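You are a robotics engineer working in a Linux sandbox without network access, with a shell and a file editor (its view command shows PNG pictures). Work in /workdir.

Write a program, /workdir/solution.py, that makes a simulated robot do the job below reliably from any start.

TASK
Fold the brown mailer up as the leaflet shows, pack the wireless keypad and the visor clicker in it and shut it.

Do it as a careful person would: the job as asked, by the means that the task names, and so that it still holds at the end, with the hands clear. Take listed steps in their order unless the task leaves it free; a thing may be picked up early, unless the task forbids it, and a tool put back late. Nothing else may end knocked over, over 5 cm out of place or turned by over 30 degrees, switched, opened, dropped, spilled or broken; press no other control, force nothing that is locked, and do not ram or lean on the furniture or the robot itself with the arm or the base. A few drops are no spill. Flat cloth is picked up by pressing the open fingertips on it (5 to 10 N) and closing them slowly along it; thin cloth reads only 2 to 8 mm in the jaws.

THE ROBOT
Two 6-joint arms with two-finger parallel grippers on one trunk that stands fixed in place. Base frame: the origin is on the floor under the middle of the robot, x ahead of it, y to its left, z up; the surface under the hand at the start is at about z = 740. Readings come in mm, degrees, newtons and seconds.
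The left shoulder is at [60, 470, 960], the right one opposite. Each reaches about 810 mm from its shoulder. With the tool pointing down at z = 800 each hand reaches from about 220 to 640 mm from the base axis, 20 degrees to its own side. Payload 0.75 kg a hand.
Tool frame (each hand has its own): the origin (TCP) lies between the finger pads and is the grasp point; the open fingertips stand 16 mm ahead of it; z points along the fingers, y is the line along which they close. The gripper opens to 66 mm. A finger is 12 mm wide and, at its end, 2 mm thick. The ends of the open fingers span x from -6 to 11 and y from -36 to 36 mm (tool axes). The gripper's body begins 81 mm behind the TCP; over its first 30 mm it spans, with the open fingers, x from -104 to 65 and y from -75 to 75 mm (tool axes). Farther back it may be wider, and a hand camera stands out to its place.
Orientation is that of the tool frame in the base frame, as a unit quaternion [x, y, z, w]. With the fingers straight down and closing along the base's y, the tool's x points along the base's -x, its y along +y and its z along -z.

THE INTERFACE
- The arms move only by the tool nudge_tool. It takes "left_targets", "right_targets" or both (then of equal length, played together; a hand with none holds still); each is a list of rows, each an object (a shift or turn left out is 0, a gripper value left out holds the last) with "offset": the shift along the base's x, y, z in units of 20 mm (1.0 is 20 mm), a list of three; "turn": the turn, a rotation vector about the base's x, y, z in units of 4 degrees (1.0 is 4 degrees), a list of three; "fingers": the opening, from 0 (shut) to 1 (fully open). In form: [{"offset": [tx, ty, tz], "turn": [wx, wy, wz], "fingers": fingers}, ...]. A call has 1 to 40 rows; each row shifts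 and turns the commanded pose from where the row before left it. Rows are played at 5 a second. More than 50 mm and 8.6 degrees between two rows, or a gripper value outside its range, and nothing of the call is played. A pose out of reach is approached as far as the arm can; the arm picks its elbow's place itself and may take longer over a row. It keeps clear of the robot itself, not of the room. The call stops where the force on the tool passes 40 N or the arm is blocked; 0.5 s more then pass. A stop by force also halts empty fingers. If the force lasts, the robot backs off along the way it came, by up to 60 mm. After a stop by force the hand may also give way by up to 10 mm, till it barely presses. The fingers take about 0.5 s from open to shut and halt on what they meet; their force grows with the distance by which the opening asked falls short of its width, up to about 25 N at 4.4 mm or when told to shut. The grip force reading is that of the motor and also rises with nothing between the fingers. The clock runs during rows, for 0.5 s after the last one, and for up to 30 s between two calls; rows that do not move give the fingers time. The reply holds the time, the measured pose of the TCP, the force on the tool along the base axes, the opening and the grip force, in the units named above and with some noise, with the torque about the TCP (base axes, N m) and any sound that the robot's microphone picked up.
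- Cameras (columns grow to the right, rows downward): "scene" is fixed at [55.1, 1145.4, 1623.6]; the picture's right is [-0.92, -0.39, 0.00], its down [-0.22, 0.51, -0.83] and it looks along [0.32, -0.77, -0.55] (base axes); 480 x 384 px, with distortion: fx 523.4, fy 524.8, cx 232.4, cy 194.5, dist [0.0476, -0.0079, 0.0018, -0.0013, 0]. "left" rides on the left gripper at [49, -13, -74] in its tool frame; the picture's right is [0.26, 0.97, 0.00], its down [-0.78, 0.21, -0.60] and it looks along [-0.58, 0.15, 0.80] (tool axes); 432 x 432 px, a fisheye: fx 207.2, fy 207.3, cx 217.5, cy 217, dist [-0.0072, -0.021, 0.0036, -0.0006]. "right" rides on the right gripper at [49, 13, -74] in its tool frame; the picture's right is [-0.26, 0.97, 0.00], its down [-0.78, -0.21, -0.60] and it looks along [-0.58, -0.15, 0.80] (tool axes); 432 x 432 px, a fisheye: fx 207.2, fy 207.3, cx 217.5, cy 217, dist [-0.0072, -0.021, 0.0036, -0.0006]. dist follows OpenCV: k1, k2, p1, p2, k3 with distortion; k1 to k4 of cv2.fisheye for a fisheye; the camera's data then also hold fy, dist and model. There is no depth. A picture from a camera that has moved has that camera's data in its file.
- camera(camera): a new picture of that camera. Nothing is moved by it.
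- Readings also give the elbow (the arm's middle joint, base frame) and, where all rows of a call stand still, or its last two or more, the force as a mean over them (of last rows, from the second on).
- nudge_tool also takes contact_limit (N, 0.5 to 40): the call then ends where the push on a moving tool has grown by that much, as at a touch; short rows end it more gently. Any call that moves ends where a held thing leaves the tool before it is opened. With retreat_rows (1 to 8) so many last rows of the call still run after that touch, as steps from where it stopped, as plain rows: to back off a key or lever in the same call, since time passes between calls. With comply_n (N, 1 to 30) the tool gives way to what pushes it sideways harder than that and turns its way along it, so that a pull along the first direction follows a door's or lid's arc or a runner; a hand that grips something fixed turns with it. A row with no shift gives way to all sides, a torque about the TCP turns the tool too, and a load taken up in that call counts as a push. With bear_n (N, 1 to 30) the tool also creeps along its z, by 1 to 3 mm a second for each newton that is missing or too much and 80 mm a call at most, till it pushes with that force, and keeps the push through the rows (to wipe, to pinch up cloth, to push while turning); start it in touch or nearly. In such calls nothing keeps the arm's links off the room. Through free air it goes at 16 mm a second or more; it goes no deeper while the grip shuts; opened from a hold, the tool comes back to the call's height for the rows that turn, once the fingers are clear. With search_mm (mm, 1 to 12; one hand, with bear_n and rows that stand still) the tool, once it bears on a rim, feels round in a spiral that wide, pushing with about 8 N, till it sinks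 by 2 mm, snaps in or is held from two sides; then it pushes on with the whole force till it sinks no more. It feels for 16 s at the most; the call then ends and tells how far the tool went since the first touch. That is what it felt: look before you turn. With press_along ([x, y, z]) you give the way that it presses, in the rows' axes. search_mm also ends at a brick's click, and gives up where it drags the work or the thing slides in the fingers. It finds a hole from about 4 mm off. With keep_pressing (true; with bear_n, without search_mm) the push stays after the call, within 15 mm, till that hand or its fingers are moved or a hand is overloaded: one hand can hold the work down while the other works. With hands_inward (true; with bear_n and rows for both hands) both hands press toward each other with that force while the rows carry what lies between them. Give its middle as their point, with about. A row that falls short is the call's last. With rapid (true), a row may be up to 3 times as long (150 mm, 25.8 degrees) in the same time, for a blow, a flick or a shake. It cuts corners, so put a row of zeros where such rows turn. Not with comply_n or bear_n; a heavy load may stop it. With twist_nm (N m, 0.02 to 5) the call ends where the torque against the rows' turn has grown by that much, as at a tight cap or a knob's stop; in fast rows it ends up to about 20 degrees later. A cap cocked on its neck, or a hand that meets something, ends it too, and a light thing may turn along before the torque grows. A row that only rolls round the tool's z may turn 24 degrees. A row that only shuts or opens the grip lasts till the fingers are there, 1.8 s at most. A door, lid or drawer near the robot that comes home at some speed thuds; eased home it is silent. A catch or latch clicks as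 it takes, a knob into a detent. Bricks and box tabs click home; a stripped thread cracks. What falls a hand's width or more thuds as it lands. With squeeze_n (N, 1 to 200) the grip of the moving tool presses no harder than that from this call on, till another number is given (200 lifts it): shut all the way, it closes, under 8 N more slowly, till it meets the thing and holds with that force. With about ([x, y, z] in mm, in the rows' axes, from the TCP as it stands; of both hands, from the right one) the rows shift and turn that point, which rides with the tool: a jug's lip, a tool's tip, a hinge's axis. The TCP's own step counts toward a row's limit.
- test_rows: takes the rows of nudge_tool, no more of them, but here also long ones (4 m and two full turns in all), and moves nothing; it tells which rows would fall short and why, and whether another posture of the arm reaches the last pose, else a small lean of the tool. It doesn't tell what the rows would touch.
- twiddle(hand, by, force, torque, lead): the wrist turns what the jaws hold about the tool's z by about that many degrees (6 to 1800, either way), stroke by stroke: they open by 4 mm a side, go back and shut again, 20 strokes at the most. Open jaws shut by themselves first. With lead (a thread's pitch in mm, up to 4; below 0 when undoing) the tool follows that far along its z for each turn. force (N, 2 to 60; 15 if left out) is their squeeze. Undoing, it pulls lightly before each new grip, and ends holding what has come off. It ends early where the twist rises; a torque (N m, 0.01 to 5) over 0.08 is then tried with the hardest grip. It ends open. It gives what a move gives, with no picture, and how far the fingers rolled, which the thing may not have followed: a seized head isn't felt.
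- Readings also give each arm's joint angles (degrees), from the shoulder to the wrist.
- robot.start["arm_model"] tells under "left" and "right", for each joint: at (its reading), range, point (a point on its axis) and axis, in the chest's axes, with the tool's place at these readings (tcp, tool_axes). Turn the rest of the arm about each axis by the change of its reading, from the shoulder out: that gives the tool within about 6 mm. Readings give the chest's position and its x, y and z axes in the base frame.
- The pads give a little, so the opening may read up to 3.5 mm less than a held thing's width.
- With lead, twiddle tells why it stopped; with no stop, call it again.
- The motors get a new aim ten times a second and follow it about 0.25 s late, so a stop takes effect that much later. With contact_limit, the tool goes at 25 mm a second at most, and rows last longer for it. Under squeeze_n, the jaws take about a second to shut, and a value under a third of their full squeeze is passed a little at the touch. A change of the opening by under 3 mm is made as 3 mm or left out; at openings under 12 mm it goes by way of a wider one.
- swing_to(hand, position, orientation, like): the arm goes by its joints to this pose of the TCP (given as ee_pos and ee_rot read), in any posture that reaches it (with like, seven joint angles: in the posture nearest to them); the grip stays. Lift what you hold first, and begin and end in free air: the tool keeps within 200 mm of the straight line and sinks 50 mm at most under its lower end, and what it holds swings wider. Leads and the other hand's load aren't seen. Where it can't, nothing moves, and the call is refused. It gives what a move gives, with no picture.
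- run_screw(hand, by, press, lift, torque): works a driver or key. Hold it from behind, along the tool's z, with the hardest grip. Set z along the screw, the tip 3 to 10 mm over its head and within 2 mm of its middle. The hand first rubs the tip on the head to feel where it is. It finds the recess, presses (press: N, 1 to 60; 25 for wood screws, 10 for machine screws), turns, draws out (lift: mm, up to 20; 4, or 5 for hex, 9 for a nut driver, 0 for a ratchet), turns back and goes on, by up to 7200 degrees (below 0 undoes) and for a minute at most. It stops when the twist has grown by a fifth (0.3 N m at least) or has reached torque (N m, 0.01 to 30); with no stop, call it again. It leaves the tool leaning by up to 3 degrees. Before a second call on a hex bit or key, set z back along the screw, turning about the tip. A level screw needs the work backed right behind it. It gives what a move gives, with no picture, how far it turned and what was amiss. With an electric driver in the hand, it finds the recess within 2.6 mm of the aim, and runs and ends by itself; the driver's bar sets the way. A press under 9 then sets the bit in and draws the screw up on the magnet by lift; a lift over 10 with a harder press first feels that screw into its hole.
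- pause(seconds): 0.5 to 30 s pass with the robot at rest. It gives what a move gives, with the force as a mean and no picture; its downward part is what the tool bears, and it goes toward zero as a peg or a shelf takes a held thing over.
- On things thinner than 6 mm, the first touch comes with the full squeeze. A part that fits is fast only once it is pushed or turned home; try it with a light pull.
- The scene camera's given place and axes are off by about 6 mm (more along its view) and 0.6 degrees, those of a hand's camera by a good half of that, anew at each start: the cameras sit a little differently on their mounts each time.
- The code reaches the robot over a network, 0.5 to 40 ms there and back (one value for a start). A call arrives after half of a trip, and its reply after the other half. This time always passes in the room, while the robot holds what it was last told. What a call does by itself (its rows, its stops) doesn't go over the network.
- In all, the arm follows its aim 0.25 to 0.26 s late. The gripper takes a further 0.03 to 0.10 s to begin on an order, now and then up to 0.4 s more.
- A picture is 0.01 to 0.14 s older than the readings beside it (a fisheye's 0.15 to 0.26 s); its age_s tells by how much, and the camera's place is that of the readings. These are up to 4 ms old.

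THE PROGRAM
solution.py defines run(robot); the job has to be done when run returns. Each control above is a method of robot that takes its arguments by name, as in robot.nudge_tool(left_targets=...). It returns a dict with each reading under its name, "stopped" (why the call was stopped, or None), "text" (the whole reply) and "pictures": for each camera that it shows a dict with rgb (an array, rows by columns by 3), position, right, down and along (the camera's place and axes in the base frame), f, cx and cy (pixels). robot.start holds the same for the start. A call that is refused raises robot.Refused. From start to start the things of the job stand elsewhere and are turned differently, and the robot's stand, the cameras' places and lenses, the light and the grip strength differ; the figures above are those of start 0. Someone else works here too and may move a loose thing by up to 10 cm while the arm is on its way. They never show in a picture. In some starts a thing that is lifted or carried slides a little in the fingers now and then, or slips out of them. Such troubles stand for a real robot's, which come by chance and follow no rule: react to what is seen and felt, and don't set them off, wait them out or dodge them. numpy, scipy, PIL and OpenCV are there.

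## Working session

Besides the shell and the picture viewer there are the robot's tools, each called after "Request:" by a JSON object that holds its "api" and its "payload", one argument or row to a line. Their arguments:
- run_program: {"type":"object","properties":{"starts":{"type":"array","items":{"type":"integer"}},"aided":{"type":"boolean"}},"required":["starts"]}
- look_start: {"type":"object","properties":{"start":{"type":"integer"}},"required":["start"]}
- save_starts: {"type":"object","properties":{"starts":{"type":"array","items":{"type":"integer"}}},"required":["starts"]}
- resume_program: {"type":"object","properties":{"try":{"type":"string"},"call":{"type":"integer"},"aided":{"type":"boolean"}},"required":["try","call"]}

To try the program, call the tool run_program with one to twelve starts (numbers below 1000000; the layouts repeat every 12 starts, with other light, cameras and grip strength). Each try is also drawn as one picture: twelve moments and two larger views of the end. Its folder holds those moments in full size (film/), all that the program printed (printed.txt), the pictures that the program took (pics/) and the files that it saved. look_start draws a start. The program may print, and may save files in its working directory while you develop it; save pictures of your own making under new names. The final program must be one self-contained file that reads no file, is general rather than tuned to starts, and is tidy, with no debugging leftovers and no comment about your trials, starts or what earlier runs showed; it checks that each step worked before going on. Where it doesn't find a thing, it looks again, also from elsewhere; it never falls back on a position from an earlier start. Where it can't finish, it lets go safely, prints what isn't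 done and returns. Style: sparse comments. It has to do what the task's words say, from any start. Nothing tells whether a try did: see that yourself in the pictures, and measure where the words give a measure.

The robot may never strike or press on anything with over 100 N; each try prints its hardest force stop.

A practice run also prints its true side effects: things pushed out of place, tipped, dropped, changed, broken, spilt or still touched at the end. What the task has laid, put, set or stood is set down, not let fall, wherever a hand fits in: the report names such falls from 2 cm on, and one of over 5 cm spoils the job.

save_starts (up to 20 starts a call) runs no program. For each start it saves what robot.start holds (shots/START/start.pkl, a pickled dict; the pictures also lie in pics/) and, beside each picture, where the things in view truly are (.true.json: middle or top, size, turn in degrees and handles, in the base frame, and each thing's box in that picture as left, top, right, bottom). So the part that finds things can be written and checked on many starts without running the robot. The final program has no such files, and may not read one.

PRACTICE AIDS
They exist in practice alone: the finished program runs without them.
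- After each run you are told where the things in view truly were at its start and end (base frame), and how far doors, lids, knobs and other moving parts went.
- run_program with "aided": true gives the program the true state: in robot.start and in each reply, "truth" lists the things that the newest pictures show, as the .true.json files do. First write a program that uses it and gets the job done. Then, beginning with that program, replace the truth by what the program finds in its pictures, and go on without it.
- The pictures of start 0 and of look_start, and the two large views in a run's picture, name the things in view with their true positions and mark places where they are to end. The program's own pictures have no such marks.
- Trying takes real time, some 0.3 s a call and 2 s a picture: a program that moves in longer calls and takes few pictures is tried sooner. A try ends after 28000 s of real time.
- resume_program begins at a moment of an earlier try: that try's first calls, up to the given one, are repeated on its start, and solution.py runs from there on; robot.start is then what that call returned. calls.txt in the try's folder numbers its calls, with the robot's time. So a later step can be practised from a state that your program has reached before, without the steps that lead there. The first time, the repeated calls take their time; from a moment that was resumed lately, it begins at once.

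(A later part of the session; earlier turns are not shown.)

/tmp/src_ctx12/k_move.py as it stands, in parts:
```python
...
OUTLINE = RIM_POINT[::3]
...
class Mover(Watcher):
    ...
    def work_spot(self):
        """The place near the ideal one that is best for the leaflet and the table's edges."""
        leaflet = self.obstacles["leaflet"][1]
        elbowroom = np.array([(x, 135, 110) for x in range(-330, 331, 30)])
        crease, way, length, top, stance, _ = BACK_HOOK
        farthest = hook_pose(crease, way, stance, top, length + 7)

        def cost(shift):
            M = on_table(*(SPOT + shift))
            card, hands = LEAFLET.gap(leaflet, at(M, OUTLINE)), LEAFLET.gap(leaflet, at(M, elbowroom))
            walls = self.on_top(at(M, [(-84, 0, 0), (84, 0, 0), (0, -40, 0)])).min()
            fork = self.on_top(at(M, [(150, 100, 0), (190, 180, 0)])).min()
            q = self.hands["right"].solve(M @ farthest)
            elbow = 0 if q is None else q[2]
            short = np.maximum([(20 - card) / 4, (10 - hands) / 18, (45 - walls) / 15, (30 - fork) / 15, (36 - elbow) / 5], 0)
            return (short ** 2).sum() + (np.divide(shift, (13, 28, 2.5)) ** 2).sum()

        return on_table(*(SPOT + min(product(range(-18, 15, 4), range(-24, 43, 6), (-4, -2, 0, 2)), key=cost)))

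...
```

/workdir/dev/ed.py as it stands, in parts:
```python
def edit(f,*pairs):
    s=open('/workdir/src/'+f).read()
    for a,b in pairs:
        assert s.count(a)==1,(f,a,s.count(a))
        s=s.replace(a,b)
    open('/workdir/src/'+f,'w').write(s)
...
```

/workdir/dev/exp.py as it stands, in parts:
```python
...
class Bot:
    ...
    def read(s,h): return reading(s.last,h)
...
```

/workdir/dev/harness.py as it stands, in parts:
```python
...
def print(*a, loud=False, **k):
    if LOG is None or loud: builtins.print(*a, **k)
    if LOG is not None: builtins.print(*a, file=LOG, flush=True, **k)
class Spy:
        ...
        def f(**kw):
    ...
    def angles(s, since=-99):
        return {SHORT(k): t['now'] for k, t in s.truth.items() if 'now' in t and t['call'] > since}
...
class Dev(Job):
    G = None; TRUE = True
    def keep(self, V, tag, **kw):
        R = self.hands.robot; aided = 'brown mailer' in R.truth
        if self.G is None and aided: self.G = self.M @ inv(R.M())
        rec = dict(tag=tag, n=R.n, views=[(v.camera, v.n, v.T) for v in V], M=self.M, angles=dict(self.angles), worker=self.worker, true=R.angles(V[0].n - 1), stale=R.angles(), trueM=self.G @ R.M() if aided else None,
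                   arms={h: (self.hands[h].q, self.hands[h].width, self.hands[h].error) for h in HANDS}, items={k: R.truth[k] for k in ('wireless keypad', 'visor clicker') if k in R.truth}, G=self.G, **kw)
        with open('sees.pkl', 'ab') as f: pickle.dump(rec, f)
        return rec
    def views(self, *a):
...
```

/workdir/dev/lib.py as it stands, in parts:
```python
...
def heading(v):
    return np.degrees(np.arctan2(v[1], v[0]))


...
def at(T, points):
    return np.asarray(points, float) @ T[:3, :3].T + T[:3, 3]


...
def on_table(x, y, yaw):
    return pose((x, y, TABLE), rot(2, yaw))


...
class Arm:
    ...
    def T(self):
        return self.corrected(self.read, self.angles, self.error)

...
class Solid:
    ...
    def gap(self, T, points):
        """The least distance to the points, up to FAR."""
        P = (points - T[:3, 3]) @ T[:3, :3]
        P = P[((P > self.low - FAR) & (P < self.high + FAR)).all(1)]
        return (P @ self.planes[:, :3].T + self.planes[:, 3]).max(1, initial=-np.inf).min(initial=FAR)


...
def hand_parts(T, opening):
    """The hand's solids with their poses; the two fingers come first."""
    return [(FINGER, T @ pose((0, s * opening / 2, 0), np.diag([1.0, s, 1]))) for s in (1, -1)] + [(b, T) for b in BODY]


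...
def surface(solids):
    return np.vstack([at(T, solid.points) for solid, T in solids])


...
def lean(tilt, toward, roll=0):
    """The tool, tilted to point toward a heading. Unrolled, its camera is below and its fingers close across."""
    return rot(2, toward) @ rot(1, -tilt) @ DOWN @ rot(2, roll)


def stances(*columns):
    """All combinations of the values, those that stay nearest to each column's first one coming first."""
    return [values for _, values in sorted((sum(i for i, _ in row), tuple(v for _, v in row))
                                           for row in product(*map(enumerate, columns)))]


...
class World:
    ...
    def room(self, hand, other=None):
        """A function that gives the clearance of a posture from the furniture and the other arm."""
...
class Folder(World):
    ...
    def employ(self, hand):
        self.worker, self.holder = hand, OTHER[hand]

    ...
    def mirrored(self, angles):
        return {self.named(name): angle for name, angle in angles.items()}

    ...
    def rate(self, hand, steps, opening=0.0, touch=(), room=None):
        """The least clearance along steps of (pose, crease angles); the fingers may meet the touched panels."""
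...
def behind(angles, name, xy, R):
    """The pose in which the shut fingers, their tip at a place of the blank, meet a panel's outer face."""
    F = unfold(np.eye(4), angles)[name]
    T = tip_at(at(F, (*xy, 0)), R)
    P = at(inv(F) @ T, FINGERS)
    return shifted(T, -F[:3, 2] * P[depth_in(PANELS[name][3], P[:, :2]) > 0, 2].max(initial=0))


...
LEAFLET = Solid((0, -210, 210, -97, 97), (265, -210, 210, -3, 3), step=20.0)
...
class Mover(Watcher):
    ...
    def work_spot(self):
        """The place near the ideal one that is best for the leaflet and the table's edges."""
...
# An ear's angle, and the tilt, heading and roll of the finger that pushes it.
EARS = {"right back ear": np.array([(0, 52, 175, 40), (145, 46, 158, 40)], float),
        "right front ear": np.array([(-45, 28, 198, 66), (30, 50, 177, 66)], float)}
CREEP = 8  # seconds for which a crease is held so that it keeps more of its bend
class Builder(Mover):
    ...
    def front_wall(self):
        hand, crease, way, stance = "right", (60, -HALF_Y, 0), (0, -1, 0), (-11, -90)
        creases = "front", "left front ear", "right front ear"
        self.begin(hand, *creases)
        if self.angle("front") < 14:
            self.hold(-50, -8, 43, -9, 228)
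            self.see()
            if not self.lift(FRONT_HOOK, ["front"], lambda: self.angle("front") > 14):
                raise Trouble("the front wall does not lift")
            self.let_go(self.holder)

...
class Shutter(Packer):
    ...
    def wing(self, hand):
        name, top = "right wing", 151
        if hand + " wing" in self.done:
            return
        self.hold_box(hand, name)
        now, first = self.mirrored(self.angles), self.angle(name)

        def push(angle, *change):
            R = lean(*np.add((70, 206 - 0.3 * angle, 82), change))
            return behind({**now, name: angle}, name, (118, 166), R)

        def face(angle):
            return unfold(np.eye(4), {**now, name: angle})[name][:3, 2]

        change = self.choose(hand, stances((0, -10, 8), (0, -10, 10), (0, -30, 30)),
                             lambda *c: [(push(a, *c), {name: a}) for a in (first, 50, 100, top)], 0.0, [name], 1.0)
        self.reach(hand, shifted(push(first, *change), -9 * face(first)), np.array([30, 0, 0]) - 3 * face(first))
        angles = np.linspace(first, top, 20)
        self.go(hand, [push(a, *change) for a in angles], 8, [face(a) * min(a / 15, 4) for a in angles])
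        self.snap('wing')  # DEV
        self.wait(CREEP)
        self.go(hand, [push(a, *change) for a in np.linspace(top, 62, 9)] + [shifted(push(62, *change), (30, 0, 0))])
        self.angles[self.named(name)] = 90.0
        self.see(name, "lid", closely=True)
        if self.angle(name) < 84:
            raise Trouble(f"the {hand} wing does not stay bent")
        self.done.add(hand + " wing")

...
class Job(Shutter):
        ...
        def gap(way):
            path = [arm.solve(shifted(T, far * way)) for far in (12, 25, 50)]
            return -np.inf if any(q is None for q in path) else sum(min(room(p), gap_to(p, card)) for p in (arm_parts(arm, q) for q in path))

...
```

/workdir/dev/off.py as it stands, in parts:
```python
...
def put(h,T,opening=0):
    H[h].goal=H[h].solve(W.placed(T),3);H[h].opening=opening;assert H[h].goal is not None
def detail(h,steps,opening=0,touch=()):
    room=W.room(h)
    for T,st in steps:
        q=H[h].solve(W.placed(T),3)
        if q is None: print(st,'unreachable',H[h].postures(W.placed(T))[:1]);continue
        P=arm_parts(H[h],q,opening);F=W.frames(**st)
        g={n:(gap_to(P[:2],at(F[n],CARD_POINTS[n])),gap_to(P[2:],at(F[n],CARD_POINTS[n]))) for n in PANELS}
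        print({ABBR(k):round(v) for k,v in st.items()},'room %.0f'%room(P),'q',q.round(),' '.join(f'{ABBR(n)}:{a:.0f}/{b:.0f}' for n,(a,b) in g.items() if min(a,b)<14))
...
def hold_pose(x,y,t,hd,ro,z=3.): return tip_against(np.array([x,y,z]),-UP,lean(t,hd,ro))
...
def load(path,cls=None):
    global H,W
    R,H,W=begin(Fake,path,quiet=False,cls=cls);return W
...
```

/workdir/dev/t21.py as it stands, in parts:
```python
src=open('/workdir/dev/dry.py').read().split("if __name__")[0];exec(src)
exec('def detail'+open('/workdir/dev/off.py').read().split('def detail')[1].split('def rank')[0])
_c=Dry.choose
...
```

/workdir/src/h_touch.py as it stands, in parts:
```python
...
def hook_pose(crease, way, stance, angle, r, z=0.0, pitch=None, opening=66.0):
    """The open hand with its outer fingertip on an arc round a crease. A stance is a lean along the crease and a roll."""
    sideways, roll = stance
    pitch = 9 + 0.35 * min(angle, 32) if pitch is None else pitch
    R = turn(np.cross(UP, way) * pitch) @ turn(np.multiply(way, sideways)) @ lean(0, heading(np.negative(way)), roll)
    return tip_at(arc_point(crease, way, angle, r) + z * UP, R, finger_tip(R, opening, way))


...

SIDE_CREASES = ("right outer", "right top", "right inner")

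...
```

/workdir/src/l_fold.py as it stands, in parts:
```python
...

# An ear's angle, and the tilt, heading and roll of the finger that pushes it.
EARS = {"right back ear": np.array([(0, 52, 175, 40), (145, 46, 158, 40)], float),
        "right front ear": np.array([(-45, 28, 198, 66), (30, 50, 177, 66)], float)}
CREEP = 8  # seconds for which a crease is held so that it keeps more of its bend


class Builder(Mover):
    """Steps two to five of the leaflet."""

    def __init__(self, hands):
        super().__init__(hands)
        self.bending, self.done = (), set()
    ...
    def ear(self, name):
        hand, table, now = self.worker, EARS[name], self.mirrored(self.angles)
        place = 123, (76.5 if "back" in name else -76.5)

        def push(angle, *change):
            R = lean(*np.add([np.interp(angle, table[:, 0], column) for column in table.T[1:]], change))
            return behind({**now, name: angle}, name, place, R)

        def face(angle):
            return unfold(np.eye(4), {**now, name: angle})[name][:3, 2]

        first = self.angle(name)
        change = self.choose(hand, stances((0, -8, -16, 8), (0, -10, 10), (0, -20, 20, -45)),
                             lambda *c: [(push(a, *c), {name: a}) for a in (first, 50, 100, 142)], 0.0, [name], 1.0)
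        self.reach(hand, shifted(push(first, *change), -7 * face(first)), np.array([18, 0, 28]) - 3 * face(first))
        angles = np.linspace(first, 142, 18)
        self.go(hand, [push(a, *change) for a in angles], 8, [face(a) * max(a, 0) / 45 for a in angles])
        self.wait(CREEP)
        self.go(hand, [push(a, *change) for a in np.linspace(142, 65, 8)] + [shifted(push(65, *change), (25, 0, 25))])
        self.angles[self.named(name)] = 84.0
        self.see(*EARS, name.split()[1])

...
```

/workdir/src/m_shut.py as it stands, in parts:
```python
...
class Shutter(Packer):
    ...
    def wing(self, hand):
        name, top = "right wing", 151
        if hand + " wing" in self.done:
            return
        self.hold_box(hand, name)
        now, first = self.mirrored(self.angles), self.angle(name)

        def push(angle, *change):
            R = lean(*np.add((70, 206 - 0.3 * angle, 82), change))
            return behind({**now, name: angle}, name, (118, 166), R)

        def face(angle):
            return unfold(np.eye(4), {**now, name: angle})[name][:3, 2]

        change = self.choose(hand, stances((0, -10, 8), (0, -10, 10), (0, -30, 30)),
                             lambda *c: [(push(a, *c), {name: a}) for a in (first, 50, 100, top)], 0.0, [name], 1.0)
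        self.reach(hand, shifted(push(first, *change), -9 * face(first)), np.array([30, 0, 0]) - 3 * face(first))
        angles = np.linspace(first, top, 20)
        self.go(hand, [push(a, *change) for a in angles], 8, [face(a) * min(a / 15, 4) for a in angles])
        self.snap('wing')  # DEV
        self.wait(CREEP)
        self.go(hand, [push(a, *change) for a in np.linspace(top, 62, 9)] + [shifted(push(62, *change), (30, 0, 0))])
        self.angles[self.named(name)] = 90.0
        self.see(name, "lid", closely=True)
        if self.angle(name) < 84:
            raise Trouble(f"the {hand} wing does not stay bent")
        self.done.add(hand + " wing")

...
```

```bash
cd /workdir && cat > dev/t22.py <<'E'
exec(open('/workdir/dev/off.py').read())
import glob
for s in (83,75):
  ms=sorted(int(f.split('/')[-1][:-4]) for f in glob.glob(f'/workdir/runs/066_start{s}/m/*.pkl'))
  W=load(f'/workdir/runs/066_start{s}/m/{ms[0]}.pkl');H=W.hands;W.employ('left');W.obstacles={'leaflet':W.obstacles['leaflet']};L=W.obstacles['leaflet'][1];print(s,L[:2,3],heading(L[:,0]),W.work_spot()[:2,3],heading(W.work_spot()[:,0]))
  W.angles={'front':95,'back':73,'left front ear':-40,'right front ear':-40};name='right back ear';table=EARS[name];now=W.mirrored(W.angles)
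  push=lambda a,*c: behind({**now,name:a},name,(123,76.5),lean(*np.add([np.interp(a,table[:,0],k) for k in table.T[1:]],c)))
  for spot in ((378,-22,-89),(370,-22,-89),(378,-40,-89),(378,-22,-93),(378,-22,-86),(370,-34,-89)) if s==83 else ((372,4,-93),(372,-10,-91)):
    W.M=on_table(*spot);put('right',hold_pose(-18,-15,24,0,177));room=W.room('left')
    r=sorted([(round(W.rate('left',[(push(a,*o),{name:a}) for a in (0,50,100,142)],0,[name],room),1),o) for o in product((0,-8,-16,-24),(0,-10,-20),(0,-20,-45,-70,-100))])[::-1]
    print(spot,[(float(g),o) for g,o in r[:5]])
  if s==83:
    W.M=on_table(378,-22,-89);put('right',hold_pose(-18,-15,24,0,177));detail('left',[(push(a,-24,-10,-45),W.mirrored({name:a})) for a in (0,50,100,142)])
E
timeout 300 python3 dev/t22.py | grep -v workdir
```

```text
83 [560. 412.] -90.0 [378. -22.] -89.0
(378, -22, -89) [(-2.5, (-24, -10, -45)), (-3.6, (-24, -10, -100)), (-4.5, (-24, -20, -45)), (-4.6, (-24, -20, -70)), (-5.8, (-24, 0, -100))]
(370, -22, -89) [(-1.8, (-24, -20, -100)), (-2.5, (-24, -10, -45)), (-2.7, (-24, -10, -100)), (-3.2, (-24, -20, -70)), (-4.5, (-24, -20, -45))]
(378, -40, -89) [(2.1, (-16, -20, -45)), (2.0, (-16, -10, -45)), (1.8, (-16, -20, -70)), (1.3, (-24, -20, -100)), (0.6, (-16, 0, -100))]
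(378, -22, -93) [(-1.5, (-24, -20, -45)), (-2.7, (-24, -10, -100)), (-3.2, (-24, -20, -70)), (-3.3, (-24, -10, -45)), (-3.7, (-24, 0, -100))]
(378, -22, -86) [(-2.7, (-24, -10, -100)), (-2.9, (-24, -20, -100)), (-3.2, (-24, -20, -70)), (-3.4, (-24, -10, -45)), (-3.7, (-24, 0, -100))]
(370, -34, -89) [(2.0, (-16, -10, -45)), (1.3, (-24, -20, -100)), (0.6, (-16, -10, -100)), (-1.5, (-24, -20, -45)), (-1.7, (-16, 0, -100))]
{'Lbe': 0} room 4 q [ 36.  42.  90.  34.  31. -72.] lid:30/2 tuck:30/5 Lbe:1/30 Lwing:10/4
{'Lbe': 50} room 15 q [ 41.  35. 100.  28.  25. -57.] Lbe:1/30
{'Lbe': 100} room 30 q [ 48.  36.  96.  12.  27. -31.] Lbe:2/30 Lwing:30/5
{'Lbe': 142} room 30 q [ 50.  41.  86.   4.  32. -17.] Lbe:2/30 Lwing:29/1
75 [800. -72.] -135.0 [370.   8.] -91.0
(372, 4, -93) [(18.2, (0, 0, -20)), (15.3, (0, -10, -20)), (12.8, (-8, -10, -20)), (10.2, (-8, -10, 0)), (8.2, (-8, 0, -20))]
(372, -10, -91) [(18.2, (0, 0, -20)), (15.3, (0, -10, -20)), (8.2, (-8, 0, -20)), (8.0, (-16, -20, -45)), (7.6, (0, -10, -100))]
```

```bash
cd /workdir && cat > /tmp/e.py <<'E'
exec(open('dev/ed.py').read())
edit('l_fold.py',
('''# An ear's angle, and the tilt, heading and roll of the finger that pushes it.
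EARS = {"right back ear": np.array([(0, 52, 175, 40), (145, 46, 158, 40)], float),
        "right front ear": np.array([(-45, 28, 198, 66), (30, 50, 177, 66)], float)}
''',''),
('''        hand, table, now = self.worker, EARS[name], self.mirrored(self.angles)
        place = 123, (76.5 if "back" in name else -76.5)

        def push(angle, *change):
            R = lean(*np.add([np.interp(angle, table[:, 0], column) for column in table.T[1:]], change))
            return behind({**now, name: angle}, name, place, R)
''','''        hand, now = self.worker, self.mirrored(self.angles)

        def push(angle, *change):
            return ear_pose({**now, name: angle}, name, change)
'''),
('stances((0, -8, -16, 8), (0, -10, 10), (0, -20, 20, -45))','stances((0, -8, -16, 8, -24), (0, -10, 10), (0, -20, 20, -45))'))
edit('h_touch.py',('''SIDE_CREASES = (''','''# An ear's angle, and the tilt, heading and roll of the finger that pushes it.
EARS = {"right back ear": np.array([(0, 52, 175, 40), (145, 46, 158, 40)], float),
        "right front ear": np.array([(-45, 28, 198, 66), (30, 50, 177, 66)], float)}


def ear_pose(angles, name, change):
    stance = [np.interp(angles[name], EARS[name][:, 0], column) for column in EARS[name].T[1:]]
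    return behind(angles, name, (123, 76.5 if "back" in name else -76.5), lean(*np.add(stance, change)))


SIDE_CREASES = ('''))
edit('k_move.py',
('''        farthest = hook_pose(crease, way, stance, top, length + 7)
''','''        farthest = hook_pose(crease, way, stance, top, length + 7)
        ear = surface(hand_parts(ear_pose({"back": 73, "right back ear": 0}, "right back ear", (-16, -10, -45)), 0)) * (-1, 1, 1)
'''),
('''            card, hands = LEAFLET.gap(leaflet, at(M, OUTLINE)), LEAFLET.gap(leaflet, at(M, elbowroom))
''','''            card, arms, hand = [LEAFLET.gap(leaflet, at(M, P)) for P in (OUTLINE, elbowroom, ear)]
'''),
('(10 - hands) / 18,','(10 - arms) / 18, (16 - hand) / 5,'))
E
python3 /tmp/e.py;python3 dev/mk.py dev/x.py; (timeout 560 python3 dev/dry.py 66 72,73,74,75,76,77 > /tmp/d1.txt 2>&1 &); timeout 560 python3 dev/dry.py 66 78,79,80,81,82,83 > /tmp/d2.txt 2>&1; sleep 15; cat /tmp/d1.txt /tmp/d2.txt | grep -v "hook z\|ok=True\|packed\|slid\|tuck grip" | cut -c1-150; grep -c "14 shut the lid ok=True" /tmp/d1.txt /tmp/d2.txt
```

```text
===== 72
spot [386. -22.] -91.0
aside keypad (542, -344, 0) (0, 0, 0)
  choose left (0, -10, 0) 1.1
  choose left ((6, -3), 30, 4, 193) 3.7
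  choose right (-45, 63, -30, 45) 3.6
===== 73
spot [390. -40.] -91.0
  choose left ((0, 0), 45, 79, 38) 10.9
  choose left (0, -10, 0) 1.1
  choose left (42, 25, 0) 13.5
draw clicker [-173.9  -46.6    0. ]
  choose right (-18, 0, 0) 15.2
draw keypad [40.  0.  0.]
  choose left ((6, -3), 30, 4, 193) 3.7
  choose left (-45, 63, -18, 45) 2.8
===== 74
spot [390. -28.] -91.0
aside keypad (338, -308, 60) (0, 0, 0)
  choose left (0, -10, 0) 1.1
draw clicker [-103.9   60.     0. ]
  choose left ((6, -3), 30, 4, 193) 3.7
  choose left (-45, 63, -18, 45) 2.8
===== 75
spot [370.   8.] -91.0
  choose left ((0, 0), 40, 89, 38) 12.2
  choose left (0, -10, 0) 1.1
draw clicker [-70.7  70.7   0. ]
  choose left ((6, -3), 30, 4, 193) 3.7
  choose left (-45, 63, -30, 45) 3.6
===== 76
spot [386. -22.] -91.0
aside keypad (554, -248, 0) (0, 0, 0)
  choose left (0, -10, 0) 1.1
  choose left ((6, -3), 30, 4, 193) 3.7
  choose right (-35, 72, -30, -45) 3.4
===== 77
spot [386. -22.] -91.0
aside keypad (554, -236, 0) (0, 0, 0)
  choose left (0, -10, 0) 1.1
  choose left ((6, -3), 30, 4, 193) 3.7
  choose right (-35, 72, -30, -45) 3.4
===== 78
spot [386. -22.] -91.0
aside keypad (554, -236, 0) (0, 0, 0)
  choose left (0, -10, 0) 1.1
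  choose left ((6, -3), 30, 4, 193) 3.7
  choose right (-35, 72, -30, -45) 3.4
===== 79
spot [386. -22.] -91.0
aside clicker (434, 256, 60) (180, 0, 0)
aside keypad (554, -284, 0) (0, 0, 0)
  choose left (0, -10, 0) 1.1
  choose left ((6, -3), 30, 4, 193) 3.7
  choose right (-35, 72, -30, -45) 3.4
===== 80
spot [386. -10.] -91.0
aside keypad (266, -188, 30) (0, 0, 0)
  choose left (0, -10, 0) 1.1
  choose left ((6, -3), 30, 4, 193) 3.7
  choose right (-35, 72, -30, -45) 3.4
===== 81
spot [386. -22.] -91.0
aside keypad (494, -344, 90) (0, 0, 0)
  choose left (0, -10, 0) 1.1
  choose left ((6, -3), 30, 4, 193) 3.7
  choose right (-35, 72, -30, -45) 3.4
===== 82
spot [390. -34.] -91.0
aside keypad (338, -308, 60) (0, 0, 0)
  choose left (0, -10, 0) 1.1
  choose left (42, 25, 0) 27.0
draw clicker [-69.3  40.    0. ]
  choose left ((6, -3), 30, 4, 193) 3.7
  choose left (-45, 63, -18, 45) 2.8
===== 83
spot [378. -40.] -89.0
aside keypad (554, -248, 0) (0, 0, 0)
  choose left ((0, 0), 45, 79, 38) 8.9
  choose left (-16, -10, -45) 2.0
  choose left (0, -10, 0) 1.1
  choose left (-10, -10, -30) -3.1
  choose left ((6, -3), 30, 4, 193) 3.7
  choose right (-45, 63, -30, 45) 3.6
/tmp/d1.txt:6
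/tmp/d2.txt:6
```

```bash
cd /workdir && cat > dev/t23.py <<'E'
exec(open('/workdir/dev/off.py').read())
W=load(f'/workdir/runs/066_start83/m/1095.pkl');H=W.hands;W.employ('left');name='right wing';now=W.mirrored(W.angles)
push=lambda a,*c: behind({**now,name:a},name,(118,166),lean(*np.add((70,206-0.3*a,82),c)))
for spot in ((340,-5,-90),(340,-20,-90),(340,-30,-90),(332,-4,-90)):
    W.M=on_table(*spot);put('right',hold_pose(-32,-16,4,90,180));room=W.room('left')
    r=sorted([(round(W.rate('left',[(push(a,*o),{name:a}) for a in (0,50,100,151)],0,[name],room),1),o) for o in product((0,-10,8,-20),(0,-10,10,-20),(0,-30,30,-60))])[::-1]
    print(spot,[(float(g),o) for g,o in r[:5]])
W.M=on_table(340,-5,-90);detail('left',[(push(a,-10,-10,-30),W.mirrored({name:a})) for a in (0,50,100,151)])
E
timeout 300 python3 dev/t23.py | grep -v workdir
```

```text
(340, -5, -90) [(8.9, (-20, -10, -60)), (7.6, (-20, -10, -30)), (1.0, (-10, -10, -60)), (0.7, (-10, -10, -30)), (-0.9, (-20, 0, -60))]
(340, -20, -90) [(11.5, (-20, 0, -60)), (6.7, (-20, 0, 0)), (4.0, (-10, 0, -60)), (3.8, (-20, 0, -30)), (1.0, (-10, -10, -60))]
(340, -30, -90) [(13.8, (-20, 0, -60)), (10.4, (-20, 0, 0)), (4.7, (-20, 0, -30)), (4.0, (-10, 0, -60)), (2.0, (-10, -10, -60))]
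(332, -4, -90) [(11.7, (-20, -10, -60)), (9.2, (-20, -10, -30)), (8.5, (-10, -10, -60)), (8.2, (-10, -10, -30)), (4.7, (-20, 10, -60))]
{'Lwing': 0} room 1 q [ 25.  36.  99.  71.  65. -76.] Lwing:1/30
{'Lwing': 50} room 30 q [ 31.  27. 117.  92.  50. -85.] Lwing:3/30
{'Lwing': 100} room 28 q [ 41.  24. 124. 122.  37. -97.] Lwing:3/30
{'Lwing': 151} room 13 q [  51.   25.  121.  158.   28. -115.] Lwing:2/30
```

```bash
cd /workdir && cat > /tmp/e.py <<'E'
exec(open('dev/ed.py').read())
edit('m_shut.py',('stances((0, -10, 8), (0, -10, 10), (0, -30, 30))','stances((0, -10, -20, 8), (0, -10, 10), (0, -30, 30))'),
('for a in (first, 50, 100, top)], 0.0, [name], 1.0)','for a in (first, 50, 100, top)], 0.0, [name])'))
E
python3 /tmp/e.py; sed -i 's/G = None; TRUE = True/G = None; TRUE = False/' dev/harness.py; cat dev/x.py; python3 dev/mk.py dev/x.py; timeout 200 python3 dev/dry.py 66 83,72 | grep "choose\|14 shut"; python3 dev/mk.py dev/x.py; cp -r src /tmp/src_072
```

```text
def run(robot):
    R,H,W=begin(robot)
    play(W)
  choose left ((0, 0), 45, 79, 38) 8.9
  choose left (-16, -10, -45) 2.0
  choose left (0, -10, 0) 1.1
  choose left (-20, -10, -30) 4.1
  choose left ((6, -3), 30, 4, 193) 3.7
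  choose right (-45, 63, -30, 45) 3.6
-- 14 shut the lid ok=True t=1151 calls=493 pics=114 cpu=6.0
  choose left (0, -10, 0) 1.1
  choose left ((6, -3), 30, 4, 193) 3.7
  choose right (-45, 63, -30, 45) 3.6
-- 14 shut the lid ok=True t=1133 calls=493 pics=114 cpu=5.9
```

Request:
{"api": "run_program", "payload": {
  "starts": [84,85,86,87,88,89,90,91,92,93,94,95],
  "aided": true
}}

```text
start 84: the program ran to its end; ended at 1943 s after 1237 calls; force stops 1, the hardest at 40 N; side effects: none; picture: runs/072_start84/film.png
truly, at the start (base frame, mm): brown mailer middle [348.0, 23.0, 741.0], turned -118.0 degrees; wireless keypad middle [548.0, -341.0, 749.0], turned 74.0 degrees; brown mailer inside top [352.0, 21.0, 743.0], turned -118.0 degrees; visor clicker middle [425.0, 338.0, 748.0], turned -137.0 degrees; brown mailer right back ear middle [372.0, -114.0, 741.0], turned to 0.0 degrees (shut 90.0, open 0.0); brown mailer right lid wing middle [454.0, -146.0, 741.0], turned to 0.0 degrees (shut 90.0, open 0.0); brown mailer right wall top middle [276.0, -112.0, 741.0], turned to 0.0 degrees (shut 90.0, open 0.0); brown mailer right outer wall middle [292.0, -82.0, 741.0], turned to -0.0 degrees (shut 90.0, open 0.0); brown mailer right inner wall middle [261.0, -141.0, 741.0], turned to 0.0 degrees (shut 90.0, open 0.0); brown mailer back wall middle [425.0, -18.0, 741.0], turned to -0.0 degrees (shut 90.0, open 0.0); brown mailer lid middle [500.0, -58.0, 741.0], turned to -0.0 degrees (shut 90.0, open 0.0); brown mailer left front ear middle [324.0, 161.0, 741.0], turned to -0.0 degrees (shut 90.0, open 0.0); brown mailer left outer wall middle [404.0, 128.0, 741.0], turned to -0.0 degrees (shut 90.0, open 0.0); brown mailer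 front wall middle [272.0, 64.0, 741.0], turned to 0.0 degrees (shut 90.0, open 0.0); brown mailer left wall top middle [420.0, 158.0, 741.0], turned to 0.0 degrees (shut 90.0, open 0.0); brown mailer left inner wall middle [435.0, 188.0, 741.0], turned to 0.0 degrees (shut 90.0, open 0.0)
truly, at the end (base frame, mm): brown mailer middle [324.0, -7.0, 741.0], turned -92.0 degrees; wireless keypad middle [350.0, -14.0, 752.0], turned -2.0 degrees; brown mailer inside top [328.0, -7.0, 743.0], turned -92.0 degrees; visor clicker middle [297.0, 27.0, 751.0], turned 177.0 degrees; brown mailer right lid wing middle [334.0, -85.0, 845.0], turned to 88.8 degrees (shut 90.0, open 0.0); brown mailer left lid wing middle [340.0, 70.0, 845.0], turned to 89.0 degrees (shut 90.0, open 0.0); brown mailer right wall top middle [320.0, -92.0, 802.0], turned to 92.8 degrees (shut 90.0, open 0.0); brown mailer left wall top middle [327.0, 78.0, 802.0], turned to 93.0 degrees (shut 90.0, open 0.0); brown mailer right outer wall middle [320.0, -96.0, 772.0], turned to 89.6 degrees (shut 90.0, open 0.0); brown mailer tuck flap middle [310.0, -7.0, 903.0], turned to 68.2 degrees (shut 90.0, open 0.0); brown mailer left outer wall middle [328.0, 81.0, 772.0], turned to 89.6 degrees (shut 90.0, open 0.0); brown mailer right inner wall middle [321.0, -88.0, 772.0], turned to 86.5 degrees (shut 90.0, open 0.0); brown mailer left inner wall middle [327.0, 74.0, 772.0], turned to 86.3 degrees (shut 90.0, open 0.0); brown mailer lid middle [358.0, -9.0, 853.0], turned to 21.7 degrees (shut 90.0, open 0.0); brown mailer front wall middle [267.0, -5.0, 772.0], turned to 89.7 degrees (shut 90.0, open 0.0); brown mailer back wall middle [380.0, -9.0, 772.0], turned to 91.2 degrees (shut 90.0, open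 0.0)
truly, parts that move: brown mailer right back ear turns from 90 (shut) to 0 (open) degrees: 0 at the start, -0.1 to 143.5 on the way, 89.5 at the end; brown mailer right lid wing turns from 90 (shut) to 0 (open) degrees: 0 at the start, -1.4 to 150.1 on the way, 88.8 at the end; brown mailer right wall top turns from 90 (shut) to 0 (open) degrees: 0 at the start, -0.4 to 98.2 on the way, 92.8 at the end; brown mailer right outer wall turns from 90 (shut) to 0 (open) degrees: -0 at the start, -0.1 to 90.4 on the way, 89.6 at the end; brown mailer right inner wall turns from 90 (shut) to 0 (open) degrees: 0 at the start, -0.2 to 99.3 on the way, 86.5 at the end; brown mailer back wall turns from 90 (shut) to 0 (open) degrees: -0 at the start, -0 to 131.4 on the way, 91.2 at the end; brown mailer lid turns from 90 (shut) to 0 (open) degrees: -0 at the start, -3.9 to 42.1 on the way, 21.7 at the end; brown mailer left front ear turns from 90 (shut) to 0 (open) degrees: -0 at the start, -76.8 to 151.9 on the way, 89.5 at the end
FAILED step 14 shut the lid at call 1237 t 1942

start 85: the program ran to its end; ended at 1852 s after 1158 calls; force stops 0; side effects: none; picture: runs/072_start85/film.png
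truly, at the start (base frame, mm): brown mailer middle [441.0, 10.0, 741.0], turned -153.0 degrees; wireless keypad middle [246.0, -273.0, 749.0], turned 178.0 degrees; brown mailer inside top [443.0, 6.0, 743.0], turned -153.0 degrees; visor clicker middle [696.0, 204.0, 748.0], turned -20.0 degrees; brown mailer right inner wall middle [276.0, -75.0, 741.0], turned to 0.0 degrees (shut 90.0, open 0.0); brown mailer right wall top middle [305.0, -60.0, 741.0], turned to 0.0 degrees (shut 90.0, open 0.0); brown mailer right outer wall middle [335.0, -45.0, 741.0], turned to -0.0 degrees (shut 90.0, open 0.0); brown mailer right back ear middle [383.0, -117.0, 741.0], turned to 0.0 degrees (shut 90.0, open 0.0); brown mailer right front ear middle [304.0, 36.0, 741.0], turned to -0.0 degrees (shut 90.0, open 0.0); brown mailer right lid wing middle [432.0, -190.0, 741.0], turned to 0.0 degrees (shut 90.0, open 0.0); brown mailer back wall middle [481.0, -68.0, 741.0], turned to -0.0 degrees (shut 90.0, open 0.0); brown mailer front wall middle [402.0, 87.0, 741.0], turned to 0.0 degrees (shut 90.0, open 0.0); brown mailer lid middle [520.0, -143.0, 741.0], turned to -0.0 degrees (shut 90.0, open 0.0)
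truly, at the end (base frame, mm): brown mailer left wall top middle [391.0, 49.0, 802.0], turned to 93.4 degrees (shut 90.0, open 0.0); brown mailer right wall top middle [397.0, -121.0, 802.0], turned to 93.6 degrees (shut 90.0, open 0.0); brown mailer left outer wall middle [391.0, 52.0, 772.0], turned to 89.6 degrees (shut 90.0, open 0.0); brown mailer left lid wing middle [392.0, 41.0, 778.0], turned to 89.2 degrees (shut 90.0, open 0.0); brown mailer left inner wall middle [391.0, 45.0, 772.0], turned to 85.9 degrees (shut 90.0, open 0.0); brown mailer right outer wall middle [397.0, -125.0, 772.0], turned to 89.6 degrees (shut 90.0, open 0.0); brown mailer right lid wing middle [397.0, -113.0, 778.0], turned to 89.0 degrees (shut 90.0, open 0.0); brown mailer right inner wall middle [397.0, -117.0, 772.0], turned to 85.7 degrees (shut 90.0, open 0.0); brown mailer lid middle [394.0, -36.0, 800.0], turned to 91.3 degrees (shut 90.0, open 0.0); brown mailer front wall middle [337.0, -38.0, 772.0], turned to 89.3 degrees (shut 90.0, open 0.0); brown mailer back wall middle [450.0, -34.0, 772.0], turned to 91.1 degrees (shut 90.0, open 0.0)
truly, parts that move: brown mailer right inner wall turns from 90 (shut) to 0 (open) degrees: 0 at the start, -0.3 to 110.9 on the way, 85.7 at the end; brown mailer right wall top turns from 90 (shut) to 0 (open) degrees: 0 at the start, -0.6 to 98.1 on the way, 93.6 at the end; brown mailer right outer wall turns from 90 (shut) to 0 (open) degrees: -0 at the start, -0.1 to 90.4 on the way, 89.6 at the end; brown mailer right back ear turns from 90 (shut) to 0 (open) degrees: 0 at the start, -0.3 to 147.3 on the way, 89.5 at the end; brown mailer right front ear turns from 90 (shut) to 0 (open) degrees: -0 at the start, -73.9 to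 148.4 on the way, 89.5 at the end; brown mailer right lid wing turns from 90 (shut) to 0 (open) degrees: 0 at the start, -8.6 to 148.7 on the way, 89 at the end; brown mailer back wall turns from 90 (shut) to 0 (open) degrees: -0 at the start, -0 to 131.4 on the way, 91.1 at the end; brown mailer front wall turns from 90 (shut) to 0 (open) degrees: 0 at the start, 0 to 159.6 on the way, 89.3 at the end
done, t 1852 cpu 81 stops 5 retries 0

start 86: the program ran to its end; ended at 2464 s after 1582 calls; force stops 0; side effects: none; picture: runs/072_start86/film.png
truly, at the start (base frame, mm): brown mailer middle [429.0, -14.0, 741.0], turned -140.0 degrees; wireless keypad middle [366.0, -286.0, 749.0], turned -157.0 degrees; brown mailer inside top [431.0, -17.0, 743.0], turned -140.0 degrees; visor clicker middle [715.0, 193.0, 748.0], turned -56.0 degrees; brown mailer right back ear middle [399.0, -150.0, 741.0], turned to 0.0 degrees (shut 90.0, open 0.0); brown mailer right lid wing middle [463.0, -211.0, 741.0], turned to 0.0 degrees (shut 90.0, open 0.0); brown mailer right inner wall middle [286.0, -133.0, 741.0], turned to 0.0 degrees (shut 90.0, open 0.0); brown mailer right wall top middle [311.0, -112.0, 741.0], turned to 0.0 degrees (shut 90.0, open 0.0); brown mailer right outer wall middle [337.0, -90.0, 741.0], turned to -0.0 degrees (shut 90.0, open 0.0); brown mailer back wall middle [485.0, -81.0, 741.0], turned to -0.0 degrees (shut 90.0, open 0.0); brown mailer lid middle [539.0, -146.0, 741.0], turned to -0.0 degrees (shut 90.0, open 0.0); brown mailer right front ear middle [289.0, -19.0, 741.0], turned to -0.0 degrees (shut 90.0, open 0.0); brown mailer tuck flap middle [592.0, -209.0, 741.0], turned to -0.0 degrees (shut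 90.0, open 0.0); brown mailer front wall middle [373.0, 53.0, 741.0], turned to 0.0 degrees (shut 90.0, open 0.0); brown mailer left lid wing middle [616.0, -83.0, 741.0], turned to 0.0 degrees (shut 90.0, open 0.0); brown mailer left back ear middle [568.0, -9.0, 741.0], turned to 0.0 degrees (shut 90.0, open 0.0)
truly, at the end (base frame, mm): brown mailer middle [389.0, -41.0, 741.0], turned -91.0 degrees; wireless keypad middle [413.0, -47.0, 752.0], turned -1.0 degrees; brown mailer inside top [393.0, -41.0, 743.0], turned -91.0 degrees; visor clicker middle [363.0, -14.0, 751.0], turned -2.0 degrees; brown mailer right lid wing middle [406.0, -120.0, 849.0], turned to 86.0 degrees (shut 90.0, open 0.0); brown mailer left lid wing middle [408.0, 36.0, 849.0], turned to 88.0 degrees (shut 90.0, open 0.0); brown mailer right wall top middle [387.0, -126.0, 802.0], turned to 91.1 degrees (shut 90.0, open 0.0); brown mailer left wall top middle [390.0, 44.0, 802.0], turned to 93.6 degrees (shut 90.0, open 0.0); brown mailer tuck flap middle [386.0, -41.0, 913.0], turned to 59.8 degrees (shut 90.0, open 0.0); brown mailer right outer wall middle [387.0, -130.0, 772.0], turned to 89.5 degrees (shut 90.0, open 0.0); brown mailer right inner wall middle [388.0, -122.0, 772.0], turned to 88.2 degrees (shut 90.0, open 0.0); brown mailer left outer wall middle [390.0, 47.0, 772.0], turned to 89.6 degrees (shut 90.0, open 0.0); brown mailer left inner wall middle [390.0, 40.0, 772.0], turned to 85.7 degrees (shut 90.0, open 0.0); brown mailer lid middle [429.0, -42.0, 855.0], turned to 17.1 degrees (shut 90.0, open 0.0); brown mailer front wall middle [333.0, -40.0, 772.0], turned to 90.7 degrees (shut 90.0, open 0.0); brown mailer back wall middle [445.0, -42.0, 772.0],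 turned to 90.2 degrees (shut 90.0, open 0.0)
truly, parts that move: brown mailer right back ear turns from 90 (shut) to 0 (open) degrees: 0 at the start, -0.2 to 140.2 on the way, 89.5 at the end; brown mailer right lid wing turns from 90 (shut) to 0 (open) degrees: 0 at the start, -4.1 to 147.3 on the way, 86 at the end; brown mailer right inner wall turns from 90 (shut) to 0 (open) degrees: 0 at the start, -0.2 to 113 on the way, 88.2 at the end; brown mailer right wall top turns from 90 (shut) to 0 (open) degrees: 0 at the start, -0.5 to 95.1 on the way, 91.1 at the end; brown mailer right outer wall turns from 90 (shut) to 0 (open) degrees: -0 at the start, -0.4 to 90.4 on the way, 89.5 at the end; brown mailer back wall turns from 90 (shut) to 0 (open) degrees: -0 at the start, -0 to 134.4 on the way, 90.2 at the end; brown mailer lid turns from 90 (shut) to 0 (open) degrees: -0 at the start, -3.6 to 41.6 on the way, 17.1 at the end; brown mailer right front ear turns from 90 (shut) to 0 (open) degrees: -0 at the start, -71.8 to 148.1 on the way, 89.5 at the end
FAILED step 14 shut the lid at call 1582 t 2454

start 87: the program ran to its end; ended at 1366 s after 863 calls; force stops 1, the hardest at 40 N; side effects: none; picture: runs/072_start87/film.png
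truly, at the start (base frame, mm): brown mailer middle [339.0, -68.0, 741.0], turned -140.0 degrees; wireless keypad middle [284.0, -339.0, 749.0], turned 80.0 degrees; brown mailer inside top [341.0, -71.0, 743.0], turned -140.0 degrees; visor clicker middle [663.0, 125.0, 748.0], turned -143.0 degrees; brown mailer tuck flap middle [502.0, -263.0, 741.0], turned to -0.0 degrees (shut 90.0, open 0.0); brown mailer right lid wing middle [374.0, -265.0, 741.0], turned to 0.0 degrees (shut 90.0, open 0.0); brown mailer lid middle [450.0, -200.0, 741.0], turned to -0.0 degrees (shut 90.0, open 0.0); brown mailer right back ear middle [310.0, -205.0, 741.0], turned to 0.0 degrees (shut 90.0, open 0.0); brown mailer left lid wing middle [526.0, -137.0, 741.0], turned to 0.0 degrees (shut 90.0, open 0.0); brown mailer back wall middle [395.0, -135.0, 741.0], turned to -0.0 degrees (shut 90.0, open 0.0); brown mailer left back ear middle [478.0, -63.0, 741.0], turned to 0.0 degrees (shut 90.0, open 0.0); brown mailer right outer wall middle [248.0, -145.0, 741.0], turned to -0.0 degrees (shut 90.0, open 0.0); brown mailer right wall top middle [222.0, -167.0, 741.0], turned to 0.0 degrees (shut 90.0, open 0.0); brown mailer right inner wall middle [196.0, -188.0, 741.0], turned to 0.0 degrees (shut 90.0, open 0.0)
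truly, at the end (base frame, mm): brown mailer middle [381.0, 9.0, 741.0], turned -93.0 degrees; wireless keypad middle [284.0, -339.0, 749.0], turned 80.0 degrees; brown mailer inside top [385.0, 9.0, 743.0], turned -93.0 degrees; visor clicker middle [663.0, 125.0, 748.0], turned -143.0 degrees; brown mailer left back ear middle [426.0, 102.0, 774.0], turned to 64.8 degrees (shut 90.0, open 0.0); brown mailer right wall top middle [374.0, -117.0, 793.0], turned to 21.8 degrees (shut 90.0, open 0.0); brown mailer right inner wall middle [375.0, -95.0, 815.0], turned to 67.7 degrees (shut 90.0, open 0.0); brown mailer left front ear middle [346.0, 99.0, 776.0], turned to 84.4 degrees (shut 90.0, open 0.0); brown mailer left outer wall middle [388.0, 128.0, 742.0], turned to 0.5 degrees (shut 90.0, open 0.0); brown mailer right outer wall middle [375.0, -98.0, 766.0], turned to 51.6 degrees (shut 90.0, open 0.0); brown mailer left lid wing middle [465.0, 104.0, 856.0], turned to 0.1 degrees (shut 90.0, open 0.0); brown mailer right front ear middle [335.0, -75.0, 776.0], turned to 84.8 degrees (shut 90.0, open 0.0); brown mailer left wall top middle [390.0, 162.0, 742.0], turned to 0.1 degrees (shut 90.0, open 0.0); brown mailer right back ear middle [413.0, -80.0, 775.0], turned to 83.2 degrees (shut 90.0, open 0.0); brown mailer back wall middle [443.0, 6.0, 772.0], turned to 79.4 degrees (shut 90.0, open 0.0); brown mailer right lid wing middle [454.0, -94.0, 856.0], turned to -1.0 degrees (shut 90.0, open 0.0)
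truly, parts that move: brown mailer tuck flap turns from 90 (shut) to 0 (open) degrees: -0 at the start, -0 to -0 on the way, 0 at the end; brown mailer right lid wing turns from 90 (shut) to 0 (open) degrees: 0 at the start, -6.6 to 0.3 on the way, -1 at the end; brown mailer lid turns from 90 (shut) to 0 (open) degrees: -0 at the start, -2.5 to 0.2 on the way, -0.4 at the end; brown mailer right back ear turns from 90 (shut) to 0 (open) degrees: 0 at the start, -0.3 to 140.7 on the way, 83.2 at the end; brown mailer left lid wing turns from 90 (shut) to 0 (open) degrees: 0 at the start, 0 to 0.2 on the way, 0.1 at the end; brown mailer back wall turns from 90 (shut) to 0 (open) degrees: -0 at the start, -0 to 134 on the way, 79.4 at the end; brown mailer left back ear turns from 90 (shut) to 0 (open) degrees: 0 at the start, -0.2 to 136.3 on the way, 64.8 at the end; brown mailer right outer wall turns from 90 (shut) to 0 (open) degrees: -0 at the start, -0.5 to 93.7 on the way, 51.6 at the end
FAILED step 6 roll the right side wall in at call 863 t 1365

start 88: the program ran to its end; ended at 1881 s after 1170 calls; force stops 0; side effects: none; picture: runs/072_start88/film.png
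truly, at the start (base frame, mm): brown mailer middle [313.0, 128.0, 741.0], turned -108.0 degrees; wireless keypad middle [417.0, -181.0, 749.0], turned 27.0 degrees; brown mailer inside top [316.0, 127.0, 743.0], turned -108.0 degrees; visor clicker middle [473.0, 342.0, 748.0], turned -15.0 degrees; brown mailer left inner wall middle [371.0, 305.0, 741.0], turned to 0.0 degrees (shut 90.0, open 0.0); brown mailer left wall top middle [360.0, 274.0, 741.0], turned to 0.0 degrees (shut 90.0, open 0.0); brown mailer left outer wall middle [350.0, 242.0, 741.0], turned to -0.0 degrees (shut 90.0, open 0.0); brown mailer left back ear middle [428.0, 206.0, 741.0], turned to 0.0 degrees (shut 90.0, open 0.0); brown mailer left front ear middle [266.0, 260.0, 741.0], turned to -0.0 degrees (shut 90.0, open 0.0); brown mailer left lid wing middle [508.0, 169.0, 741.0], turned to 0.0 degrees (shut 90.0, open 0.0); brown mailer right wall top middle [265.0, -17.0, 741.0], turned to 0.0 degrees (shut 90.0, open 0.0); brown mailer right inner wall middle [255.0, -48.0, 741.0], turned to 0.0 degrees (shut 90.0, open 0.0); brown mailer right outer wall middle [275.0, 15.0, 741.0], turned to -0.0 degrees (shut 90.0, open 0.0); brown mailer right back ear middle [360.0, -3.0, 741.0], turned to 0.0 degrees (shut 90.0, open 0.0); brown mailer back wall middle [395.0, 101.0, 741.0], turned to -0.0 degrees (shut 90.0, open 0.0); mailer leaflet middle [654.0, 465.0, 873.0], turned -90.0 degrees
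truly, at the end (base frame, mm): brown mailer left wall top middle [325.0, 81.0, 802.0], turned to 93.6 degrees (shut 90.0, open 0.0); brown mailer right wall top middle [326.0, -89.0, 802.0], turned to 92.0 degrees (shut 90.0, open 0.0); brown mailer left outer wall middle [325.0, 84.0, 772.0], turned to 89.6 degrees (shut 90.0, open 0.0); brown mailer right outer wall middle [326.0, -93.0, 772.0], turned to 89.6 degrees (shut 90.0, open 0.0); brown mailer left lid wing middle [325.0, 73.0, 778.0], turned to 89.3 degrees (shut 90.0, open 0.0); brown mailer right lid wing middle [326.0, -82.0, 778.0], turned to 89.0 degrees (shut 90.0, open 0.0); brown mailer left inner wall middle [325.0, 77.0, 772.0], turned to 85.7 degrees (shut 90.0, open 0.0); brown mailer right inner wall middle [326.0, -86.0, 772.0], turned to 87.3 degrees (shut 90.0, open 0.0); brown mailer lid middle [326.0, -4.0, 800.0], turned to 91.2 degrees (shut 90.0, open 0.0); brown mailer front wall middle [268.0, -5.0, 772.0], turned to 89.2 degrees (shut 90.0, open 0.0)
truly, parts that move: brown mailer left inner wall turns from 90 (shut) to 0 (open) degrees: 0 at the start, -5.5 to 111.3 on the way, 85.7 at the end; brown mailer left wall top turns from 90 (shut) to 0 (open) degrees: 0 at the start, -4.5 to 99.6 on the way, 93.6 at the end; brown mailer left outer wall turns from 90 (shut) to 0 (open) degrees: -0 at the start, -0.1 to 90.4 on the way, 89.6 at the end; brown mailer left back ear turns from 90 (shut) to 0 (open) degrees: 0 at the start, 0 to 146.8 on the way, 89.5 at the end; brown mailer left front ear turns from 90 (shut) to 0 (open) degrees: -0 at the start, -74.7 to 142.3 on the way, 89.5 at the end; brown mailer left lid wing turns from 90 (shut) to 0 (open) degrees: 0 at the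 start, 0 to 150.9 on the way, 89.3 at the end; brown mailer right wall top turns from 90 (shut) to 0 (open) degrees: 0 at the start, -0.7 to 94.7 on the way, 92 at the end; brown mailer right inner wall turns from 90 (shut) to 0 (open) degrees: 0 at the start, -0.3 to 107.3 on the way, 87.3 at the end
done, t 1881 cpu 84 stops 3 retries 1

start 89: the program ran to its end; ended at 1778 s after 1121 calls; force stops 0; side effects: none; picture: runs/072_start89/film.png
truly, at the start (base frame, mm): brown mailer middle [357.0, 73.0, 741.0], turned -106.0 degrees; wireless keypad middle [471.0, -181.0, 749.0], turned -104.0 degrees; brown mailer inside top [360.0, 72.0, 743.0], turned -106.0 degrees; visor clicker middle [456.0, 426.0, 748.0], turned -152.0 degrees; brown mailer right wall top middle [315.0, -74.0, 741.0], turned to 0.0 degrees (shut 90.0, open 0.0); brown mailer right outer wall middle [324.0, -41.0, 741.0], turned to -0.0 degrees (shut 90.0, open 0.0); brown mailer right inner wall middle [306.0, -106.0, 741.0], turned to 0.0 degrees (shut 90.0, open 0.0); brown mailer right back ear middle [409.0, -56.0, 741.0], turned to 0.0 degrees (shut 90.0, open 0.0); brown mailer left inner wall middle [407.0, 253.0, 741.0], turned to 0.0 degrees (shut 90.0, open 0.0); brown mailer right front ear middle [244.0, -9.0, 741.0], turned to -0.0 degrees (shut 90.0, open 0.0); brown mailer left wall top middle [398.0, 221.0, 741.0], turned to 0.0 degrees (shut 90.0, open 0.0); brown mailer right lid wing middle [496.0, -69.0, 741.0], turned to 0.0 degrees (shut 90.0, open 0.0); brown mailer left outer wall middle [389.0, 188.0, 741.0], turned to -0.0 degrees (shut 90.0, open 0.0); brown mailer left front ear middle [304.0, 202.0, 741.0], turned to -0.0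 degrees (shut 90.0, open 0.0); brown mailer back wall middle [440.0, 50.0, 741.0], turned to -0.0 degrees (shut 90.0, open 0.0); brown mailer front wall middle [273.0, 97.0, 741.0], turned to 0.0 degrees (shut 90.0, open 0.0)
truly, at the end (base frame, mm): brown mailer right wall top middle [335.0, -90.0, 802.0], turned to 91.9 degrees (shut 90.0, open 0.0); brown mailer left wall top middle [337.0, 81.0, 802.0], turned to 93.0 degrees (shut 90.0, open 0.0); brown mailer right outer wall middle [335.0, -93.0, 772.0], turned to 89.6 degrees (shut 90.0, open 0.0); brown mailer left outer wall middle [337.0, 84.0, 772.0], turned to 89.6 degrees (shut 90.0, open 0.0); brown mailer right lid wing middle [336.0, -82.0, 778.0], turned to 89.0 degrees (shut 90.0, open 0.0); brown mailer left lid wing middle [338.0, 72.0, 778.0], turned to 90.0 degrees (shut 90.0, open 0.0); brown mailer right inner wall middle [335.0, -86.0, 772.0], turned to 87.4 degrees (shut 90.0, open 0.0); brown mailer left inner wall middle [337.0, 77.0, 772.0], turned to 86.3 degrees (shut 90.0, open 0.0); brown mailer lid middle [336.0, -5.0, 800.0], turned to 91.2 degrees (shut 90.0, open 0.0); brown mailer front wall middle [279.0, -4.0, 772.0], turned to 89.2 degrees (shut 90.0, open 0.0); mailer leaflet middle [654.0, 465.0, 873.0], turned -90.0 degrees
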